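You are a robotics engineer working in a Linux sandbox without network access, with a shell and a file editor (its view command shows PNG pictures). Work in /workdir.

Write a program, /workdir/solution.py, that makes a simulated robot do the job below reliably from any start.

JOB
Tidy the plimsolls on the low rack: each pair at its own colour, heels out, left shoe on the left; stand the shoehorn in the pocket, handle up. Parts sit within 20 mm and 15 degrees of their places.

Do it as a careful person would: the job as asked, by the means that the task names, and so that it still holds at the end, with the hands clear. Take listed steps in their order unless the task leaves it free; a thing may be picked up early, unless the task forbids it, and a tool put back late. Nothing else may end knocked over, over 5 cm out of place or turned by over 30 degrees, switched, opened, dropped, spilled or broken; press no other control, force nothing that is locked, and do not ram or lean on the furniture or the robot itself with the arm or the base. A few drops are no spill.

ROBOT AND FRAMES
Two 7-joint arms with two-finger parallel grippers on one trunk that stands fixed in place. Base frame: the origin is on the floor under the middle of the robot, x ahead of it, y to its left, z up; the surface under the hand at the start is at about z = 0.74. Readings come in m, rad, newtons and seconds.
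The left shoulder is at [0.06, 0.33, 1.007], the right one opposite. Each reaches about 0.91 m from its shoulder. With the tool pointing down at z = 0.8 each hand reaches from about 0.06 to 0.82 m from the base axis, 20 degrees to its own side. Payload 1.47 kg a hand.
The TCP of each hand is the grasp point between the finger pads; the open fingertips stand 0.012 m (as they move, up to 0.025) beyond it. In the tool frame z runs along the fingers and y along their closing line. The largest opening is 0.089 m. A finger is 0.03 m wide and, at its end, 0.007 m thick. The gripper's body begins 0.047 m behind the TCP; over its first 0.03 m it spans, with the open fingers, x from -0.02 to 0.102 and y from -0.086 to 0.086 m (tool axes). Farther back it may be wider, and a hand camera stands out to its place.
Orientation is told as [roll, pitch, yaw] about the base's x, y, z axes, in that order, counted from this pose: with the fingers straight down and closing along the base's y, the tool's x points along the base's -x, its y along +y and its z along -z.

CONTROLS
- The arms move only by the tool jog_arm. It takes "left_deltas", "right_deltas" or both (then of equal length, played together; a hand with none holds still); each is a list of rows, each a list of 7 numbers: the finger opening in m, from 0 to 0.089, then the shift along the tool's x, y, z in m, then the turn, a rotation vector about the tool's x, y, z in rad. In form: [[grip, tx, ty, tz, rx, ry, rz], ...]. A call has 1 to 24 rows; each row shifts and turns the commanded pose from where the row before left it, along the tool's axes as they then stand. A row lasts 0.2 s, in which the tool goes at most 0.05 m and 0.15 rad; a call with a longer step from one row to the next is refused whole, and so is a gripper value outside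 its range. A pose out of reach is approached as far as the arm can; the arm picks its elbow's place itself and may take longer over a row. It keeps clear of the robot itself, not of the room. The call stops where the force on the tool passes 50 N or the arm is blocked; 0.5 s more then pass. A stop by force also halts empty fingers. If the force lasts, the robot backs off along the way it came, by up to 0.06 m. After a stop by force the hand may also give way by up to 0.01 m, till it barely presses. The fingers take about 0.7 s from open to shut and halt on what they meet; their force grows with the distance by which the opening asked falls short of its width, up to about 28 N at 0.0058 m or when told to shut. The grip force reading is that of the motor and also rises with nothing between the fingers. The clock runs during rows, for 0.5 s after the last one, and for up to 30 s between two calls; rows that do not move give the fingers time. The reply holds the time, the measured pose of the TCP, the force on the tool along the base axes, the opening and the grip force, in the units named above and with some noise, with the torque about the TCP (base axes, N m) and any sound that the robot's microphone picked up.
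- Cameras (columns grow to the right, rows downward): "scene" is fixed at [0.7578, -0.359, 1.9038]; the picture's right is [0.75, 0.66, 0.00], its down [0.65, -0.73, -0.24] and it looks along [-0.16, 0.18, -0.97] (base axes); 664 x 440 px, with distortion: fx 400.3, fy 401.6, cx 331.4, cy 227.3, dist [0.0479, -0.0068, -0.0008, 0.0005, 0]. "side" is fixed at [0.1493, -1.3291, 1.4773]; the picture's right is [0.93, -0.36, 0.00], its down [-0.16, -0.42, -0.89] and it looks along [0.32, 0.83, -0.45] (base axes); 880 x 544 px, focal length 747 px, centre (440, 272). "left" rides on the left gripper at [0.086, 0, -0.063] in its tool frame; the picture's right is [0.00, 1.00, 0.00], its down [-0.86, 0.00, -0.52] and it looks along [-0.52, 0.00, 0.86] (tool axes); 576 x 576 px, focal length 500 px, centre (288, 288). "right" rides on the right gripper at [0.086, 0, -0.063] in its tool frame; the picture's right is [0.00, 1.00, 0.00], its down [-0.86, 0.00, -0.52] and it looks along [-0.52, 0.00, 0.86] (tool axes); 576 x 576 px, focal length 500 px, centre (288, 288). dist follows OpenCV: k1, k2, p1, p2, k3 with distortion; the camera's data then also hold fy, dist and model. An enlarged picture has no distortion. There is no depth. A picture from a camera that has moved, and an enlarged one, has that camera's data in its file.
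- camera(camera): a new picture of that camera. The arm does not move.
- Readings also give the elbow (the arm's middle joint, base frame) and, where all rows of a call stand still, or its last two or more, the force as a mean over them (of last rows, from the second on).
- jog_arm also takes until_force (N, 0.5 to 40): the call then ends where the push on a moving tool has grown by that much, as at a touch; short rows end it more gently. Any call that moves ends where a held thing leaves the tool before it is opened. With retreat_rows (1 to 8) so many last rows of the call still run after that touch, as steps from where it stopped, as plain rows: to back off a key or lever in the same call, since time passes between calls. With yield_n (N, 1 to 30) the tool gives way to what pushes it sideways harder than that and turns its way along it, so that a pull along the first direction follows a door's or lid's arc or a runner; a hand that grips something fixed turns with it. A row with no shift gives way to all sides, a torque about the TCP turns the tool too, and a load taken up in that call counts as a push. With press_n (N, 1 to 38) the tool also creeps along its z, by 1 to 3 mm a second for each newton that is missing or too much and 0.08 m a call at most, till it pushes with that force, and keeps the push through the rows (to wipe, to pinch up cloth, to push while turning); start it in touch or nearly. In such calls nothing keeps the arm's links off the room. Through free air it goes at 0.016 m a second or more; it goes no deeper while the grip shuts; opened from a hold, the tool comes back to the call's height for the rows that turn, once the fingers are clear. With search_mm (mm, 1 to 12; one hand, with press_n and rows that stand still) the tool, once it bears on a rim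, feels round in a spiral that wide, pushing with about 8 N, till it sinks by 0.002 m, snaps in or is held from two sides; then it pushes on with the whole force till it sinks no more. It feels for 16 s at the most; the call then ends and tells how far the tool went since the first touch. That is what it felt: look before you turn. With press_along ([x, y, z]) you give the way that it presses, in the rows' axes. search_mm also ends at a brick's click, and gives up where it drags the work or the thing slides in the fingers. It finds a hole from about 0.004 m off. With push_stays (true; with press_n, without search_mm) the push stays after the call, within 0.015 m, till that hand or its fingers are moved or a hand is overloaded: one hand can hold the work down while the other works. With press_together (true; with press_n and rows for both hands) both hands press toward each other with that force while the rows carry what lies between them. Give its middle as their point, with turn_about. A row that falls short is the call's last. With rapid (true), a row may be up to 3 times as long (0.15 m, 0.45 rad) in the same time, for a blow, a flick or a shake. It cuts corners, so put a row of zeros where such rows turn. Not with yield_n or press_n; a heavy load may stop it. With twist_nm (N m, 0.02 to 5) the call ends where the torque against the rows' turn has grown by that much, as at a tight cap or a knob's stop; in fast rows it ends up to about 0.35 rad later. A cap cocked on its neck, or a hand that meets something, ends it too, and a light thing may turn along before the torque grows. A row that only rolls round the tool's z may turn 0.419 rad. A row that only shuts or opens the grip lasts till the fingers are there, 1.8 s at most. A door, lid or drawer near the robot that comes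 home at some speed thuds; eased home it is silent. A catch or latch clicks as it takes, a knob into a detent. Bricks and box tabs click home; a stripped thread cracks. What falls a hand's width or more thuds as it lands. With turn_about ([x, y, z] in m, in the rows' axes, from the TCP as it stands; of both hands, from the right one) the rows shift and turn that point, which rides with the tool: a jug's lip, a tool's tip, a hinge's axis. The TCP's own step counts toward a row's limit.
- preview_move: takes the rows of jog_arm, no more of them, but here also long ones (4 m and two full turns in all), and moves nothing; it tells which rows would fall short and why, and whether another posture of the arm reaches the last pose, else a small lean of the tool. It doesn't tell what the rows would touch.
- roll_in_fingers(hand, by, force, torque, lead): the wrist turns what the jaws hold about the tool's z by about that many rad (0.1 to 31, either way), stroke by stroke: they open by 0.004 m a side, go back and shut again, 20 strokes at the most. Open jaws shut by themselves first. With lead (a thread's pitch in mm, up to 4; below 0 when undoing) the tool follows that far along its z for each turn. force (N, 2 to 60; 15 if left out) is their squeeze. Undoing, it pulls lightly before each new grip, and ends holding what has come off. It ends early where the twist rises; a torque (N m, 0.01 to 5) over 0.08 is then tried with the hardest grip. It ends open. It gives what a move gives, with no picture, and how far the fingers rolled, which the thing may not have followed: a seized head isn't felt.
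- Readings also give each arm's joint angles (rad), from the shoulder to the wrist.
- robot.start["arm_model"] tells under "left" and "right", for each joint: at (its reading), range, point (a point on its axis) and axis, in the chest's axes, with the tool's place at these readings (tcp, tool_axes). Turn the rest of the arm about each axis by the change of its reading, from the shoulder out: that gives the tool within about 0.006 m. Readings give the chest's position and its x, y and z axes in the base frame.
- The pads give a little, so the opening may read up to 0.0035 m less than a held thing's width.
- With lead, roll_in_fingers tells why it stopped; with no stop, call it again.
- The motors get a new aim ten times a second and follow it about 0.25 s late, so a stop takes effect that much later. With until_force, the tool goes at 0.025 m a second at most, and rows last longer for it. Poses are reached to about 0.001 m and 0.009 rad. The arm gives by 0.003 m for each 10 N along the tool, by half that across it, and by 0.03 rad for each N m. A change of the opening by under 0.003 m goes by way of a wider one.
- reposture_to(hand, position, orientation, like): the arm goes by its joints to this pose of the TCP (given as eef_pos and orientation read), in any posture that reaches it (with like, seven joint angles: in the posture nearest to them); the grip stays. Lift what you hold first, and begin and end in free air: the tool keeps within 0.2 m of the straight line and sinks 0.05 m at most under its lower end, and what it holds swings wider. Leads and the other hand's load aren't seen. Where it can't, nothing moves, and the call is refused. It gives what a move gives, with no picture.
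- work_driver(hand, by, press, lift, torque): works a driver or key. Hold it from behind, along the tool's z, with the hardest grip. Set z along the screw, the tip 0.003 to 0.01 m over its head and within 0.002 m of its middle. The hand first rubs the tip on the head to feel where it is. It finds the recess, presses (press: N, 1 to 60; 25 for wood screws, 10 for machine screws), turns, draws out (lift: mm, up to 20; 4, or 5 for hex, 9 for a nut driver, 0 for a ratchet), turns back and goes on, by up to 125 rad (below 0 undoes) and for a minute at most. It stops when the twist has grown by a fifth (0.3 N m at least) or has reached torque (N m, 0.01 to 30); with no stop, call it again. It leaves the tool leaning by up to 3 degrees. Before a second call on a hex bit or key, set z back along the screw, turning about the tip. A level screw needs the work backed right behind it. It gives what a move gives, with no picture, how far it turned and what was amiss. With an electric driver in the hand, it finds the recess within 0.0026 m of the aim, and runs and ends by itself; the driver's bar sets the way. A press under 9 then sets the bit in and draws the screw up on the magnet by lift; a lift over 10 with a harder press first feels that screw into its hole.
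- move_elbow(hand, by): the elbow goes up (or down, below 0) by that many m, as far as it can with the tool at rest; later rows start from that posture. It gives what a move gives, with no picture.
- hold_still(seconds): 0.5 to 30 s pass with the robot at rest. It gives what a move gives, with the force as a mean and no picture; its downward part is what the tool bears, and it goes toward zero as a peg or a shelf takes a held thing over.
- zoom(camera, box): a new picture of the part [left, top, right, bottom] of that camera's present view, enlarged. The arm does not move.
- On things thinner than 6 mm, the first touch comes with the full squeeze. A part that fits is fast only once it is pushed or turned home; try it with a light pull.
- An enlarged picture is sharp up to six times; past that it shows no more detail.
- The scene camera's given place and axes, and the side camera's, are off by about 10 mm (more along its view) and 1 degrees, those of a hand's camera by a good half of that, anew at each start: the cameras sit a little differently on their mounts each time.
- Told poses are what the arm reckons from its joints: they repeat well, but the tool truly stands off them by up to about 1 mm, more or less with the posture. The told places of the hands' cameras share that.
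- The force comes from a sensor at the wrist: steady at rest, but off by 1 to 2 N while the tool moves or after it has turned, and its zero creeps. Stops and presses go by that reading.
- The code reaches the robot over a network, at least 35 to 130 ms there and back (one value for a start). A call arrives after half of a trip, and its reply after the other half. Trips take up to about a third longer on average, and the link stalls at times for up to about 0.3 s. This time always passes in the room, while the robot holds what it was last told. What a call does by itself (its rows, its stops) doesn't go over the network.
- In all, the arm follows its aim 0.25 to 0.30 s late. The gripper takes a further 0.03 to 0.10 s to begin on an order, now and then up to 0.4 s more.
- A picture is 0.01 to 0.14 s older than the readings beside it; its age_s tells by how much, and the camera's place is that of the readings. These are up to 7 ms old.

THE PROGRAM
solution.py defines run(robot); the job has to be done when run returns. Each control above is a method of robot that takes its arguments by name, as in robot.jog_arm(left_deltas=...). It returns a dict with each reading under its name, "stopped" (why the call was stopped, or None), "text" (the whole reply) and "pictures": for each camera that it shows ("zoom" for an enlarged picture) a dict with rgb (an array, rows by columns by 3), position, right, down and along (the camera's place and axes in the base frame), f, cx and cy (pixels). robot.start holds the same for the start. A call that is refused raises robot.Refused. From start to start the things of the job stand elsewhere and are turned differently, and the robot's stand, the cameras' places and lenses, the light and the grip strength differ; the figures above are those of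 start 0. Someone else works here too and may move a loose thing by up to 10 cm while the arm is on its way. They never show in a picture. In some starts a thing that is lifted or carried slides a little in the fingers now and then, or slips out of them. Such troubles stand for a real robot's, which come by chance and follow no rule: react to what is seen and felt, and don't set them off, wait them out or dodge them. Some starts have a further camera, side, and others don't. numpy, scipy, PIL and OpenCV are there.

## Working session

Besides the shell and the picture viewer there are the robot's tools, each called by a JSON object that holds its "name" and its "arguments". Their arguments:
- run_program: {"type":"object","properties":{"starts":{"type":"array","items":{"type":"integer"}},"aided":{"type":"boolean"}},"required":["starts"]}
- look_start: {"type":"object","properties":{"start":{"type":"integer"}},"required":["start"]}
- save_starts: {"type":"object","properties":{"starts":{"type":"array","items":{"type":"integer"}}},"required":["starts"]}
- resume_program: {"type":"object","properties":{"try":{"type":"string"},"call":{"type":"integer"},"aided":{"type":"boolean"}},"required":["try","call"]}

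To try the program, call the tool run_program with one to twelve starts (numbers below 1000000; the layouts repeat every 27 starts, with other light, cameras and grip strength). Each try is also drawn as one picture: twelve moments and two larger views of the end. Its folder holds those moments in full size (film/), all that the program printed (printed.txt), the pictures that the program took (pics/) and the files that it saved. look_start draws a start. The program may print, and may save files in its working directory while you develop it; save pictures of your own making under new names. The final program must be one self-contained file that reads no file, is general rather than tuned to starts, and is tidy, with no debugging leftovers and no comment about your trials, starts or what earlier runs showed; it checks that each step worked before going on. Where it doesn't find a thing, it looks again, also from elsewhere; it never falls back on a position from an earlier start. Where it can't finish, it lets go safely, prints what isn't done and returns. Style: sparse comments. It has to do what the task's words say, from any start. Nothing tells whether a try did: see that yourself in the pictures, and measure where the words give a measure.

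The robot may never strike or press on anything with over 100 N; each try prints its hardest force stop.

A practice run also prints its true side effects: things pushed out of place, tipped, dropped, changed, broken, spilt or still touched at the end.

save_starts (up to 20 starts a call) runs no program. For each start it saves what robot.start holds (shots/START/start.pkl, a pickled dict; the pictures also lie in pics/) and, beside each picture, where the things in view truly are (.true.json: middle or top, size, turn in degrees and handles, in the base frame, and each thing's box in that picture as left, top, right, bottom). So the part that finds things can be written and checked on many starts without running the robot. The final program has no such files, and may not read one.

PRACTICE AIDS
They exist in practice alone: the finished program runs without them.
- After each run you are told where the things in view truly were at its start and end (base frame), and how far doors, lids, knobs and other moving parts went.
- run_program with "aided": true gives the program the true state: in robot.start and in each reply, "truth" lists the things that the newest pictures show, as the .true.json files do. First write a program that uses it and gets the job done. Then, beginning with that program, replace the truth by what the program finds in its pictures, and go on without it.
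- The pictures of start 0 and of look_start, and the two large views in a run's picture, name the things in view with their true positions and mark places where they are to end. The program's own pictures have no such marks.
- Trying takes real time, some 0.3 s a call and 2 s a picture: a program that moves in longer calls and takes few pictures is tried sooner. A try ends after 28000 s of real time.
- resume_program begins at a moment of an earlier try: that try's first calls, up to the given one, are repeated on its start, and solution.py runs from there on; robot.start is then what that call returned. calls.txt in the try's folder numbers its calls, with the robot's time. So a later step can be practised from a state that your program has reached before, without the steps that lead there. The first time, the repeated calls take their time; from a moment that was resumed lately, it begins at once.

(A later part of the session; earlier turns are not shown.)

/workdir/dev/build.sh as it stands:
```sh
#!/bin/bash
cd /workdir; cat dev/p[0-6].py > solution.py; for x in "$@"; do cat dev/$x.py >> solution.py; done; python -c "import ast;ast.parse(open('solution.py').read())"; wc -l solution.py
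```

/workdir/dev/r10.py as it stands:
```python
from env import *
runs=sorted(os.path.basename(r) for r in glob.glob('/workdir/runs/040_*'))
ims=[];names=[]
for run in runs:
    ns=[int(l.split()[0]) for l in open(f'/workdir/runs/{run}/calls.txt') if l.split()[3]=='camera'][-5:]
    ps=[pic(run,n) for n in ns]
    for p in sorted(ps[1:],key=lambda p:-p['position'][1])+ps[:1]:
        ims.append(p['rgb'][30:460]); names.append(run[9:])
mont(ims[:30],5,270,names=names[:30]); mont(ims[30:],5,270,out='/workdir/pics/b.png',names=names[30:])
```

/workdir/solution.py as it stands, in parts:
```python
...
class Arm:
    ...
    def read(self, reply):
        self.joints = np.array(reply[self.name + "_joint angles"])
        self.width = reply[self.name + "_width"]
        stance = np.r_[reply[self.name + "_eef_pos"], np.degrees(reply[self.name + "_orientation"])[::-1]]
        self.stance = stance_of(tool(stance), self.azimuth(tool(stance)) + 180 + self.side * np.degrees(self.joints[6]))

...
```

```bash
cd /workdir && dev/build.sh && cp solution.py dev/solution_047.py && awk 'length>120{print FILENAME": "FNR}' solution.py; python -m pyflakes solution.py 2>&1 | head; grep -n -i "truth\|debug\|open(\|trace\|pickle\|start [0-9]" solution.py; python - <<'E'
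import re,ast,collections
s=open('/workdir/solution.py').read()
w=collections.Counter(re.findall(r'\w+',s))
t=ast.parse(s)
for n in ast.walk(t):
    if isinstance(n,(ast.FunctionDef,ast.ClassDef)) and w[n.name]<2: print('unused',n.name)
    if isinstance(n,ast.Name) and isinstance(n.ctx,ast.Store) and w[n.id]<2: print('unused',n.id)
print([ (b+ (l-b)%27) for b,l in zip(range(74000,86000,1000),[26,25,0,1,2,3,4,5,6,7,8,9])])
print([ (b+ (l-b)%27) for b,l in zip(range(86000,98000,1000),[10,11,12,13,14,15,16,17,18,19,20,21])])
print([x%27 for x in (62017,63017,64018,65019,66020,67021,68022,69022,70023,71024,72024,73025)])
E
```

```text
1638 solution.py
python3.13: No module named pyflakes
480:        self.atlases, self.traces = [], []
491:            trace = np.max([maps[p] for p in paints if p in (thing.colour, "gum")], 0)
492:            self.traces.append(cv2.GaussianBlur(trace, (0, 0), 7))
551:        trace = np.mean([sample(t, v.pixels(spots).reshape(len(reach), -1, 2), 50).ravel()
552:                         for v, t in zip(self.views, self.traces)], 0)
553:        odds = (trace + 1) ** 8
unused run
[74006, 75004, 76005, 77005, 78005, 79005, 80005, 81005, 82005, 83005, 84005, 85005]
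[86005, 87005, 88005, 89005, 90005, 91005, 92005, 93005, 94005, 95005, 96005, 97005]
[25, 26, 1, 3, 5, 7, 9, 10, 12, 14, 15, 17]
```

{"name": "run_program", "arguments": {"starts": [74006,75004,76005,77005,78005,79005,80005,81005,82005,83005,84005,85005]}}

```text
start 74006: the program ran to its end; ended at 809 s after 460 calls; force stops 0; side effects: none; picture: runs/047_start74006/film.png
truly, at the start (base frame, m): low plimsoll rack middle [0.59, 0.167, 0.806], turned 89.0 degrees; yellow plimsoll middle [0.593, 0.03, 0.819], turned -179.0 degrees; yellow plimsoll middle [0.605, 0.546, 0.819], turned -2.0 degrees; blue plimsoll middle [0.598, -0.065, 0.819], turned -2.0 degrees; blue plimsoll middle [0.594, -0.142, 0.819], turned -3.0 degrees; pink plimsoll middle [0.593, -0.316, 0.819], turned 1.0 degrees; pink plimsoll middle [0.599, 0.28, 0.819], turned 178.0 degrees; green plimsoll middle [0.607, 0.623, 0.819], turned 1.0 degrees; green plimsoll middle [0.588, -0.236, 0.819], turned -179.0 degrees; orange plimsoll middle [0.604, 0.451, 0.819], turned -1.0 degrees; orange plimsoll middle [0.601, 0.374, 0.819], turned -3.0 degrees; white plimsoll middle [0.598, 0.2, 0.818], turned -2.0 degrees; white plimsoll middle [0.594, 0.108, 0.819], turned 177.0 degrees; shoehorn middle [0.438, -0.278, 0.747], turned -92.0 degrees
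truly, at the end (base frame, m): low plimsoll rack middle [0.59, 0.167, 0.806], turned 89.0 degrees; yellow plimsoll middle [0.589, -0.319, 0.819], turned 180.0 degrees; yellow plimsoll middle [0.59, -0.236, 0.819], turned 178.0 degrees; blue plimsoll middle [0.593, -0.144, 0.819], turned 179.0 degrees; blue plimsoll middle [0.594, -0.064, 0.819], turned 178.0 degrees; pink plimsoll middle [0.597, 0.032, 0.819], turned 179.0 degrees; pink plimsoll middle [0.596, 0.108, 0.819], turned 178.0 degrees; green plimsoll middle [0.599, 0.199, 0.819], turned 180.0 degrees; green plimsoll middle [0.6, 0.28, 0.819], turned 178.0 degrees; orange plimsoll middle [0.603, 0.372, 0.819], turned -180.0 degrees; orange plimsoll middle [0.603, 0.451, 0.819], turned 178.0 degrees; white plimsoll middle [0.606, 0.543, 0.818], turned 180.0 degrees; white plimsoll middle [0.607, 0.626, 0.819], turned 177.0 degrees; shoehorn middle [0.609, 0.699, 0.839], turned 84.0 degrees
The shoehorn slipped out of the fingers.
The shoehorn needs another try.
All plimsolls and the shoehorn are in place.

start 75004: the program ran to its end; ended at 742 s after 424 calls; force stops 0; side effects: none; picture: runs/047_start75004/film.png
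truly, at the start (base frame, m): low plimsoll rack middle [0.594, -0.126, 0.806], turned 90.0 degrees; yellow plimsoll middle [0.599, -0.262, 0.819], turned -179.0 degrees; yellow plimsoll middle [0.603, 0.253, 0.819], turned -1.0 degrees; blue plimsoll middle [0.605, -0.357, 0.819], turned -1.0 degrees; blue plimsoll middle [0.602, -0.435, 0.819], turned -2.0 degrees; pink plimsoll middle [0.604, -0.609, 0.819], turned 2.0 degrees; pink plimsoll middle [0.601, -0.013, 0.819], turned 179.0 degrees; green plimsoll middle [0.604, 0.331, 0.819], turned 2.0 degrees; green plimsoll middle [0.598, -0.529, 0.819], turned -178.0 degrees; orange plimsoll middle [0.604, 0.159, 0.819], turned 0.0 degrees; orange plimsoll middle [0.601, 0.081, 0.819], turned -2.0 degrees; white plimsoll middle [0.602, -0.093, 0.818], turned -1.0 degrees; white plimsoll middle [0.599, -0.185, 0.819], turned 178.0 degrees; shoehorn middle [0.397, -0.277, 0.747], turned -97.0 degrees; trail shoe middle [0.964, -0.235, 1.016], turned 180.0 degrees
truly, at the end (base frame, m): low plimsoll rack middle [0.594, -0.126, 0.806], turned 90.0 degrees; yellow plimsoll middle [0.602, -0.61, 0.819], turned -178.0 degrees; yellow plimsoll middle [0.601, -0.528, 0.819], turned 179.0 degrees; blue plimsoll middle [0.601, -0.436, 0.819], turned -180.0 degrees; blue plimsoll middle [0.601, -0.357, 0.819], turned 179.0 degrees; pink plimsoll middle [0.603, -0.261, 0.819], turned 180.0 degrees; pink plimsoll middle [0.602, -0.182, 0.819], turned 178.0 degrees; green plimsoll middle [0.602, -0.094, 0.819], turned -179.0 degrees; green plimsoll middle [0.601, -0.009, 0.819], turned 178.0 degrees; orange plimsoll middle [0.602, 0.08, 0.819], turned -179.0 degrees; orange plimsoll middle [0.602, 0.161, 0.819], turned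 179.0 degrees; white plimsoll middle [0.603, 0.253, 0.818], turned -178.0 degrees; white plimsoll middle [0.603, 0.334, 0.819], turned 178.0 degrees; shoehorn middle [0.603, 0.407, 0.839], turned 83.0 degrees
All plimsolls and the shoehorn are in place.

start 76005: the program ran to its end; ended at 661 s after 393 calls; force stops 0; side effects: none; picture: runs/047_start76005/film.png
truly, at the start (base frame, m): low plimsoll rack middle [0.575, -0.113, 0.806], turned -89.0 degrees; yellow plimsoll middle [0.568, 0.023, 0.819], turned 2.0 degrees; yellow plimsoll middle [0.57, -0.493, 0.819], turned 179.0 degrees; blue plimsoll middle [0.561, 0.118, 0.819], turned 180.0 degrees; blue plimsoll middle [0.563, 0.195, 0.819], turned 178.0 degrees; pink plimsoll middle [0.558, 0.369, 0.819], turned -177.0 degrees; pink plimsoll middle [0.569, -0.226, 0.819], turned -1.0 degrees; green plimsoll middle [0.57, -0.57, 0.819], turned -177.0 degrees; green plimsoll middle [0.566, 0.29, 0.819], turned 2.0 degrees; orange plimsoll middle [0.568, -0.398, 0.819], turned -179.0 degrees; orange plimsoll middle [0.57, -0.321, 0.819], turned 178.0 degrees; white plimsoll middle [0.567, -0.146, 0.818], turned 179.0 degrees; white plimsoll middle [0.569, -0.054, 0.819], turned -2.0 degrees; shoehorn middle [0.378, -0.403, 0.747], turned -70.0 degrees; trail shoe middle [0.84, 0.068, 1.017], turned -1.0 degrees; trail shoe middle [0.838, 0.181, 1.017], turned 1.0 degrees
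truly, at the end (base frame, m): low plimsoll rack middle [0.575, -0.113, 0.806], turned -89.0 degrees; yellow plimsoll middle [0.562, 0.371, 0.819], turned 2.0 degrees; yellow plimsoll middle [0.562, 0.289, 0.819], turned 0.0 degrees; blue plimsoll middle [0.562, 0.197, 0.819], turned 2.0 degrees; blue plimsoll middle [0.564, 0.118, 0.819], turned 0.0 degrees; pink plimsoll middle [0.565, 0.022, 0.819], turned 1.0 degrees; pink plimsoll middle [0.565, -0.055, 0.819], turned -1.0 degrees; green plimsoll middle [0.566, -0.146, 0.819], turned 1.0 degrees; green plimsoll middle [0.566, -0.231, 0.819], turned 0.0 degrees; orange plimsoll middle [0.568, -0.32, 0.819], turned 2.0 degrees; orange plimsoll middle [0.569, -0.4, 0.819], turned -1.0 degrees; white plimsoll middle [0.57, -0.492, 0.818], turned 2.0 degrees; white plimsoll middle [0.571, -0.573, 0.819], turned -1.0 degrees; shoehorn middle [0.57, -0.646, 0.839], turned -96.0 degrees
All plimsolls and the shoehorn are in place.

start 77005: the program ran to its end; ended at 632 s after 373 calls; force stops 0; side effects: none; picture: runs/047_start77005/film.png
truly, at the start (base frame, m): low plimsoll rack middle [0.651, -0.01, 0.806], turned -90.0 degrees; yellow plimsoll middle [0.644, 0.127, 0.819], turned 2.0 degrees; yellow plimsoll middle [0.645, -0.389, 0.819], turned 179.0 degrees; blue plimsoll middle [0.638, 0.221, 0.819], turned 180.0 degrees; blue plimsoll middle [0.64, 0.299, 0.819], turned 178.0 degrees; pink plimsoll middle [0.636, 0.473, 0.819], turned -177.0 degrees; pink plimsoll middle [0.644, -0.123, 0.819], turned -1.0 degrees; green plimsoll middle [0.645, -0.467, 0.819], turned -177.0 degrees; green plimsoll middle [0.643, 0.393, 0.819], turned 2.0 degrees; orange plimsoll middle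 [0.643, -0.295, 0.819], turned -180.0 degrees; orange plimsoll middle [0.645, -0.217, 0.819], turned 178.0 degrees; white plimsoll middle [0.643, -0.043, 0.818], turned 179.0 degrees; white plimsoll middle [0.645, 0.049, 0.819], turned -2.0 degrees; shoehorn middle [0.443, -0.235, 0.747], turned -90.0 degrees
truly, at the end (base frame, m): low plimsoll rack middle [0.651, -0.01, 0.806], turned -90.0 degrees; yellow plimsoll middle [0.64, 0.475, 0.819], turned 2.0 degrees; yellow plimsoll middle [0.64, 0.394, 0.819], turned 0.0 degrees; blue plimsoll middle [0.64, 0.3, 0.819], turned 1.0 degrees; blue plimsoll middle [0.64, 0.221, 0.819], turned -1.0 degrees; pink plimsoll middle [0.641, 0.126, 0.819], turned 0.0 degrees; pink plimsoll middle [0.643, 0.049, 0.819], turned -1.0 degrees; green plimsoll middle [0.643, -0.04, 0.819], turned 1.0 degrees; green plimsoll middle [0.642, -0.123, 0.819], turned 0.0 degrees; orange plimsoll middle [0.643, -0.215, 0.819], turned 1.0 degrees; orange plimsoll middle [0.644, -0.295, 0.819], turned 0.0 degrees; white plimsoll middle [0.644, -0.387, 0.818], turned 1.0 degrees; white plimsoll middle [0.647, -0.468, 0.819], turned 0.0 degrees; shoehorn middle [0.656, -0.542, 0.839], turned -88.0 degrees
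All plimsolls and the shoehorn are in place.

start 78005: the program ran to its end; ended at 643 s after 366 calls; force stops 0; side effects: none; picture: runs/047_start78005/film.png
truly, at the start (base frame, m): low plimsoll rack middle [0.557, -0.046, 0.806], turned -88.0 degrees; yellow plimsoll middle [0.547, 0.09, 0.819], turned 3.0 degrees; yellow plimsoll middle [0.561, -0.425, 0.819], turned -179.0 degrees; blue plimsoll middle [0.538, 0.184, 0.819], turned -179.0 degrees; blue plimsoll middle [0.538, 0.262, 0.819], turned 180.0 degrees; pink plimsoll middle [0.53, 0.436, 0.819], turned -176.0 degrees; pink plimsoll middle [0.553, -0.159, 0.819], turned 0.0 degrees; green plimsoll middle [0.562, -0.503, 0.819], turned -176.0 degrees; green plimsoll middle [0.539, 0.356, 0.819], turned 4.0 degrees; orange plimsoll middle [0.557, -0.331, 0.819], turned -178.0 degrees; orange plimsoll middle [0.556, -0.253, 0.819], turned 180.0 degrees; white plimsoll middle [0.55, -0.079, 0.818], turned -179.0 degrees; white plimsoll middle [0.55, 0.013, 0.819], turned 0.0 degrees; shoehorn middle [0.315, -0.253, 0.747], turned -91.0 degrees
truly, at the end (base frame, m): low plimsoll rack middle [0.557, -0.046, 0.806], turned -88.0 degrees; yellow plimsoll middle [0.534, 0.438, 0.819], turned 3.0 degrees; yellow plimsoll middle [0.537, 0.357, 0.819], turned 1.0 degrees; blue plimsoll middle [0.538, 0.263, 0.819], turned 3.0 degrees; blue plimsoll middle [0.542, 0.185, 0.819], turned 0.0 degrees; pink plimsoll middle [0.544, 0.09, 0.819], turned 2.0 degrees; pink plimsoll middle [0.548, 0.012, 0.819], turned 1.0 degrees; green plimsoll middle [0.55, -0.078, 0.819], turned 3.0 degrees; green plimsoll middle [0.55, -0.162, 0.819], turned 0.0 degrees; orange plimsoll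 middle [0.556, -0.252, 0.819], turned 3.0 degrees; orange plimsoll middle [0.556, -0.331, 0.819], turned 0.0 degrees; white plimsoll middle [0.56, -0.424, 0.818], turned 3.0 degrees; white plimsoll middle [0.562, -0.504, 0.819], turned 1.0 degrees; shoehorn middle [0.567, -0.579, 0.839], turned -92.0 degrees
All plimsolls and the shoehorn are in place.

start 79005: the program ran to its end; ended at 689 s after 395 calls; force stops 0; side effects: none; picture: runs/047_start79005/film.png
truly, at the start (base frame, m): low plimsoll rack middle [0.659, 0.041, 0.806], turned -89.0 degrees; yellow plimsoll middle [0.651, 0.178, 0.819], turned 3.0 degrees; yellow plimsoll middle [0.66, -0.338, 0.819], turned -180.0 degrees; blue plimsoll middle [0.643, 0.272, 0.819], turned -179.0 degrees; blue plimsoll middle [0.644, 0.35, 0.819], turned 179.0 degrees; pink plimsoll middle [0.637, 0.524, 0.819], turned -176.0 degrees; pink plimsoll middle [0.655, -0.072, 0.819], turned 0.0 degrees; green plimsoll middle [0.661, -0.416, 0.819], turned -176.0 degrees; green plimsoll middle [0.646, 0.444, 0.819], turned 3.0 degrees; orange plimsoll middle [0.657, -0.244, 0.819], turned -179.0 degrees; orange plimsoll middle [0.657, -0.166, 0.819], turned 179.0 degrees; white plimsoll middle [0.653, 0.008, 0.818], turned -180.0 degrees; white plimsoll middle [0.653, 0.1, 0.819], turned -1.0 degrees; shoehorn middle [0.474, -0.211, 0.747], turned -99.0 degrees
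truly, at the end (base frame, m): low plimsoll rack middle [0.659, 0.041, 0.806], turned -89.0 degrees; yellow plimsoll middle [0.641, 0.525, 0.819], turned 2.0 degrees; yellow plimsoll middle [0.644, 0.443, 0.819], turned 1.0 degrees; blue plimsoll middle [0.646, 0.351, 0.819], turned 3.0 degrees; blue plimsoll middle [0.647, 0.272, 0.819], turned 1.0 degrees; pink plimsoll middle [0.649, 0.175, 0.819], turned 2.0 degrees; pink plimsoll middle [0.652, 0.098, 0.819], turned 1.0 degrees; green plimsoll middle [0.653, 0.009, 0.819], turned 2.0 degrees; green plimsoll middle [0.654, -0.074, 0.819], turned 2.0 degrees; orange plimsoll middle [0.656, -0.164, 0.819], turned 2.0 degrees; orange plimsoll middle [0.658, -0.243, 0.819], turned 1.0 degrees; white plimsoll middle [0.66, -0.338, 0.818], turned 2.0 degrees; white plimsoll middle [0.664, -0.417, 0.819], turned 2.0 degrees; shoehorn middle [0.659, -0.492, 0.839], turned -93.0 degrees
All plimsolls and the shoehorn are in place.

start 80005: the program ran to its end; ended at 629 s after 364 calls; force stops 0; side effects: none; picture: runs/047_start80005/film.png
truly, at the start (base frame, m): low plimsoll rack middle [0.609, 0.105, 0.806], turned -93.0 degrees; yellow plimsoll middle [0.611, 0.242, 0.819], turned -1.0 degrees; yellow plimsoll middle [0.582, -0.273, 0.819], turned 176.0 degrees; blue plimsoll middle [0.609, 0.337, 0.819], turned 177.0 degrees; blue plimsoll middle [0.616, 0.414, 0.819], turned 175.0 degrees; pink plimsoll middle [0.622, 0.588, 0.819], turned 180.0 degrees; pink plimsoll middle [0.597, -0.007, 0.819], turned -4.0 degrees; green plimsoll middle [0.578, -0.351, 0.819], turned 179.0 degrees; green plimsoll middle [0.625, 0.508, 0.819], turned -1.0 degrees; orange plimsoll middle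 [0.586, -0.179, 0.819], turned 177.0 degrees; orange plimsoll middle [0.592, -0.101, 0.819], turned 175.0 degrees; white plimsoll middle [0.6, 0.073, 0.818], turned 176.0 degrees; white plimsoll middle [0.607, 0.165, 0.819], turned -5.0 degrees; shoehorn middle [0.416, -0.213, 0.747], turned -98.0 degrees
truly, at the end (base frame, m): low plimsoll rack middle [0.609, 0.105, 0.806], turned -93.0 degrees; yellow plimsoll middle [0.626, 0.59, 0.819], turned -2.0 degrees; yellow plimsoll middle [0.622, 0.51, 0.819], turned -4.0 degrees; blue plimsoll middle [0.618, 0.416, 0.819], turned -2.0 degrees; blue plimsoll middle [0.612, 0.336, 0.819], turned -4.0 degrees; pink plimsoll middle [0.607, 0.241, 0.819], turned -3.0 degrees; pink plimsoll middle [0.602, 0.164, 0.819], turned -4.0 degrees; green plimsoll middle [0.601, 0.075, 0.819], turned -2.0 degrees; green plimsoll middle [0.595, -0.007, 0.819], turned -5.0 degrees; orange plimsoll middle [0.592, -0.1, 0.819], turned -2.0 degrees; orange plimsoll middle [0.587, -0.181, 0.819], turned -4.0 degrees; white plimsoll middle [0.582, -0.274, 0.818], turned -3.0 degrees; white plimsoll middle [0.579, -0.353, 0.819], turned -3.0 degrees; shoehorn middle [0.573, -0.426, 0.839], turned -95.0 degrees
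All plimsolls and the shoehorn are in place.

start 81005: the program ran to its end; ended at 716 s after 407 calls; force stops 0; side effects: none; picture: runs/047_start81005/film.png
truly, at the start (base frame, m): low plimsoll rack middle [0.573, 0.062, 0.806], turned -91.0 degrees; yellow plimsoll middle [0.57, 0.199, 0.819], turned 1.0 degrees; yellow plimsoll middle [0.559, -0.317, 0.819], turned 178.0 degrees; blue plimsoll middle [0.565, 0.293, 0.819], turned 178.0 degrees; blue plimsoll middle [0.569, 0.371, 0.819], turned 177.0 degrees; pink plimsoll middle [0.569, 0.545, 0.819], turned -178.0 degrees; pink plimsoll middle [0.565, -0.051, 0.819], turned -2.0 degrees; green plimsoll middle [0.557, -0.395, 0.819], turned -179.0 degrees; green plimsoll middle [0.575, 0.465, 0.819], turned 1.0 degrees; orange plimsoll middle [0.56, -0.223, 0.819], turned 179.0 degrees; orange plimsoll middle [0.563, -0.145, 0.819], turned 177.0 degrees; white plimsoll middle [0.565, 0.029, 0.818], turned 178.0 degrees; white plimsoll middle [0.569, 0.121, 0.819], turned -3.0 degrees; shoehorn middle [0.363, -0.328, 0.747], turned -80.0 degrees
truly, at the end (base frame, m): low plimsoll rack middle [0.573, 0.062, 0.806], turned -91.0 degrees; yellow plimsoll middle [0.574, 0.548, 0.819], turned 0.0 degrees; yellow plimsoll middle [0.573, 0.466, 0.819], turned -2.0 degrees; blue plimsoll middle [0.57, 0.373, 0.819], turned 0.0 degrees; blue plimsoll middle [0.569, 0.294, 0.819], turned -3.0 degrees; pink plimsoll middle [0.566, 0.199, 0.819], turned -1.0 degrees; pink plimsoll middle [0.566, 0.122, 0.819], turned -3.0 degrees; green plimsoll middle [0.565, 0.034, 0.819], turned 0.0 degrees; green plimsoll middle [0.564, -0.051, 0.819], turned -2.0 degrees; orange plimsoll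 middle [0.561, -0.142, 0.819], turned 0.0 degrees; orange plimsoll middle [0.56, -0.222, 0.819], turned -3.0 degrees; white plimsoll middle [0.558, -0.315, 0.818], turned 0.0 degrees; white plimsoll middle [0.559, -0.396, 0.819], turned 0.0 degrees; shoehorn middle [0.561, -0.47, 0.839], turned -89.0 degrees
All plimsolls and the shoehorn are in place.

start 82005: the program ran to its end; ended at 872 s after 511 calls; force stops 0; side effects: none; picture: runs/047_start82005/film.png
truly, at the start (base frame, m): low plimsoll rack middle [0.536, 0.056, 0.806], turned -90.0 degrees; yellow plimsoll middle [0.53, 0.193, 0.819], turned 2.0 degrees; yellow plimsoll middle [0.53, -0.323, 0.819], turned 179.0 degrees; blue plimsoll middle [0.524, 0.287, 0.819], turned 180.0 degrees; blue plimsoll middle [0.526, 0.365, 0.819], turned 178.0 degrees; pink plimsoll middle [0.522, 0.539, 0.819], turned -177.0 degrees; pink plimsoll middle [0.53, -0.057, 0.819], turned -1.0 degrees; green plimsoll middle [0.53, -0.401, 0.819], turned -177.0 degrees; green plimsoll middle [0.53, 0.459, 0.819], turned 2.0 degrees; orange plimsoll middle [0.529, -0.229, 0.819], turned -180.0 degrees; orange plimsoll middle [0.531, -0.151, 0.819], turned 178.0 degrees; white plimsoll middle [0.529, 0.023, 0.818], turned 179.0 degrees; white plimsoll middle [0.531, 0.115, 0.819], turned -2.0 degrees; shoehorn middle [0.371, -0.181, 0.747], turned -75.0 degrees
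truly, at the end (base frame, m): low plimsoll rack middle [0.536, 0.056, 0.806], turned -90.0 degrees; yellow plimsoll middle [0.527, 0.541, 0.819], turned 2.0 degrees; yellow plimsoll middle [0.528, 0.46, 0.819], turned -1.0 degrees; blue plimsoll middle [0.528, 0.367, 0.819], turned 2.0 degrees; blue plimsoll middle [0.528, 0.288, 0.819], turned -1.0 degrees; pink plimsoll middle [0.528, 0.192, 0.819], turned 0.0 degrees; pink plimsoll middle [0.529, 0.115, 0.819], turned -1.0 degrees; green plimsoll middle [0.527, 0.025, 0.819], turned 1.0 degrees; green plimsoll middle [0.529, -0.057, 0.819], turned -1.0 degrees; orange plimsoll middle [0.529, -0.149, 0.819], turned 2.0 degrees; orange plimsoll middle [0.528, -0.228, 0.819], turned -1.0 degrees; white plimsoll middle [0.528, -0.321, 0.818], turned 1.0 degrees; white plimsoll middle [0.53, -0.402, 0.819], turned 0.0 degrees; shoehorn middle [0.536, -0.476, 0.839], turned -90.0 degrees
The white L plimsoll needs another try.
All plimsolls and the shoehorn are in place.

start 83005: the program ran to its end; ended at 592 s after 362 calls; force stops 0; side effects: none; picture: runs/047_start83005/film.png
truly, at the start (base frame, m): low plimsoll rack middle [0.556, -0.012, 0.806], turned -90.0 degrees; yellow plimsoll middle [0.55, 0.125, 0.819], turned 2.0 degrees; yellow plimsoll middle [0.548, -0.391, 0.819], turned 179.0 degrees; blue plimsoll middle [0.544, 0.219, 0.819], turned 179.0 degrees; blue plimsoll middle [0.547, 0.297, 0.819], turned 178.0 degrees; pink plimsoll middle [0.544, 0.471, 0.819], turned -178.0 degrees; pink plimsoll middle [0.549, -0.125, 0.819], turned -1.0 degrees; green plimsoll middle [0.547, -0.469, 0.819], turned -178.0 degrees; green plimsoll middle [0.551, 0.391, 0.819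], turned 2.0 degrees; orange plimsoll middle [0.547, -0.297, 0.819], turned 180.0 degrees; orange plimsoll middle [0.549, -0.219, 0.819], turned 178.0 degrees; white plimsoll middle [0.548, -0.045, 0.818], turned 179.0 degrees; white plimsoll middle [0.551, 0.047, 0.819], turned -2.0 degrees; shoehorn middle [0.399, -0.243, 0.747], turned -101.0 degrees
truly, at the end (base frame, m): low plimsoll rack middle [0.556, -0.012, 0.806], turned -90.0 degrees; yellow plimsoll middle [0.548, 0.471, 0.819], turned 2.0 degrees; yellow plimsoll middle [0.547, 0.39, 0.819], turned 0.0 degrees; blue plimsoll middle [0.547, 0.298, 0.819], turned 1.0 degrees; blue plimsoll middle [0.547, 0.219, 0.819], turned -1.0 degrees; pink plimsoll middle [0.546, 0.123, 0.819], turned 1.0 degrees; pink plimsoll middle [0.547, 0.046, 0.819], turned -2.0 degrees; green plimsoll middle [0.546, -0.044, 0.819], turned 1.0 degrees; green plimsoll middle [0.545, -0.126, 0.819], turned -1.0 degrees; orange plimsoll middle [0.545, -0.219, 0.819], turned 1.0 degrees; orange plimsoll middle [0.547, -0.298, 0.819], turned -1.0 degrees; white plimsoll middle [0.547, -0.391, 0.818], turned 1.0 degrees; white plimsoll middle [0.547, -0.472, 0.819], turned -1.0 degrees; shoehorn middle [0.549, -0.545, 0.839], turned -98.0 degrees
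All plimsolls and the shoehorn are in place.

start 84005: the program ran to its end; ended at 746 s after 427 calls; force stops 0; side effects: none; picture: runs/047_start84005/film.png
truly, at the start (base frame, m): low plimsoll rack middle [0.545, 0.077, 0.806], turned -89.0 degrees; yellow plimsoll middle [0.536, 0.214, 0.819], turned 3.0 degrees; yellow plimsoll middle [0.546, -0.302, 0.819], turned -180.0 degrees; blue plimsoll middle [0.528, 0.308, 0.819], turned -179.0 degrees; blue plimsoll middle [0.529, 0.386, 0.819], turned 179.0 degrees; pink plimsoll middle [0.522, 0.56, 0.819], turned -176.0 degrees; pink plimsoll middle [0.541, -0.036, 0.819], turned 0.0 degrees; green plimsoll middle [0.547, -0.38, 0.819], turned -176.0 degrees; green plimsoll middle [0.53, 0.48, 0.819], turned 3.0 degrees; orange plimsoll middle [0.543, -0.208, 0.819], turned -179.0 degrees; orange plimsoll middle [0.543, -0.13, 0.819], turned 179.0 degrees; white plimsoll middle [0.538, 0.044, 0.818], turned -180.0 degrees; white plimsoll middle [0.538, 0.136, 0.819], turned -1.0 degrees; shoehorn middle [0.349, -0.192, 0.747], turned -86.0 degrees
truly, at the end (base frame, m): low plimsoll rack middle [0.545, 0.077, 0.806], turned -89.0 degrees; yellow plimsoll middle [0.524, 0.562, 0.819], turned 3.0 degrees; yellow plimsoll middle [0.528, 0.479, 0.819], turned 1.0 degrees; blue plimsoll middle [0.53, 0.387, 0.819], turned 2.0 degrees; blue plimsoll middle [0.531, 0.308, 0.819], turned 0.0 degrees; pink plimsoll middle [0.532, 0.212, 0.819], turned 2.0 degrees; pink plimsoll middle [0.535, 0.135, 0.819], turned 0.0 degrees; green plimsoll middle [0.538, 0.045, 0.819], turned 2.0 degrees; green plimsoll middle [0.538, -0.036, 0.819], turned -1.0 degrees; orange plimsoll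 middle [0.541, -0.129, 0.819], turned 3.0 degrees; orange plimsoll middle [0.543, -0.209, 0.819], turned 0.0 degrees; white plimsoll middle [0.545, -0.301, 0.818], turned 2.0 degrees; white plimsoll middle [0.547, -0.382, 0.819], turned 1.0 degrees; shoehorn middle [0.55, -0.456, 0.839], turned -93.0 degrees
The white L plimsoll needs another try.
All plimsolls and the shoehorn are in place.

start 85005: the program ran to its end; ended at 707 s after 404 calls; force stops 0; side effects: none; picture: runs/047_start85005/film.png
truly, at the start (base frame, m): low plimsoll rack middle [0.676, -0.008, 0.806], turned -93.0 degrees; yellow plimsoll middle [0.677, 0.129, 0.819], turned -1.0 degrees; yellow plimsoll middle [0.65, -0.386, 0.819], turned 176.0 degrees; blue plimsoll middle [0.675, 0.223, 0.819], turned 177.0 degrees; blue plimsoll middle [0.682, 0.301, 0.819], turned 175.0 degrees; pink plimsoll middle [0.687, 0.475, 0.819], turned 180.0 degrees; pink plimsoll middle [0.664, -0.12, 0.819], turned -4.0 degrees; green plimsoll middle [0.646, -0.464, 0.819], turned 180.0 degrees; green plimsoll middle [0.69, 0.395, 0.819], turned -1.0 degrees; orange plimsoll middle [0.653, -0.292, 0.819], turned 177.0 degrees; orange plimsoll middle [0.659, -0.215, 0.819], turned 175.0 degrees; white plimsoll middle [0.667, -0.041, 0.818], turned 176.0 degrees; white plimsoll middle [0.674, 0.051, 0.819], turned -5.0 degrees; shoehorn middle [0.492, -0.187, 0.747], turned -78.0 degrees
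truly, at the end (base frame, m): low plimsoll rack middle [0.676, -0.008, 0.806], turned -93.0 degrees; yellow plimsoll middle [0.692, 0.478, 0.819], turned -2.0 degrees; yellow plimsoll middle [0.688, 0.396, 0.819], turned -3.0 degrees; blue plimsoll middle [0.683, 0.304, 0.819], turned -2.0 degrees; blue plimsoll middle [0.679, 0.224, 0.819], turned -4.0 degrees; pink plimsoll middle [0.674, 0.128, 0.819], turned -3.0 degrees; pink plimsoll middle [0.671, 0.054, 0.819], turned -4.0 degrees; green plimsoll middle [0.665, -0.038, 0.819], turned -2.0 degrees; green plimsoll middle [0.66, -0.122, 0.819], turned -3.0 degrees; orange plimsoll middle [0.657, -0.214, 0.819], turned -2.0 degrees; orange plimsoll middle [0.652, -0.292, 0.819], turned -3.0 degrees; white plimsoll middle [0.648, -0.385, 0.818], turned -2.0 degrees; white plimsoll middle [0.643, -0.466, 0.819], turned -3.0 degrees; shoehorn middle [0.646, -0.541, 0.839], turned -95.0 degrees
All plimsolls and the shoehorn are in place.
```

```bash
cd /workdir/dev && sed -i 's/040_/047_/' r10.py && python r10.py; cmp /workdir/solution.py /workdir/dev/solution_047.py && echo same
```

```text
same
```

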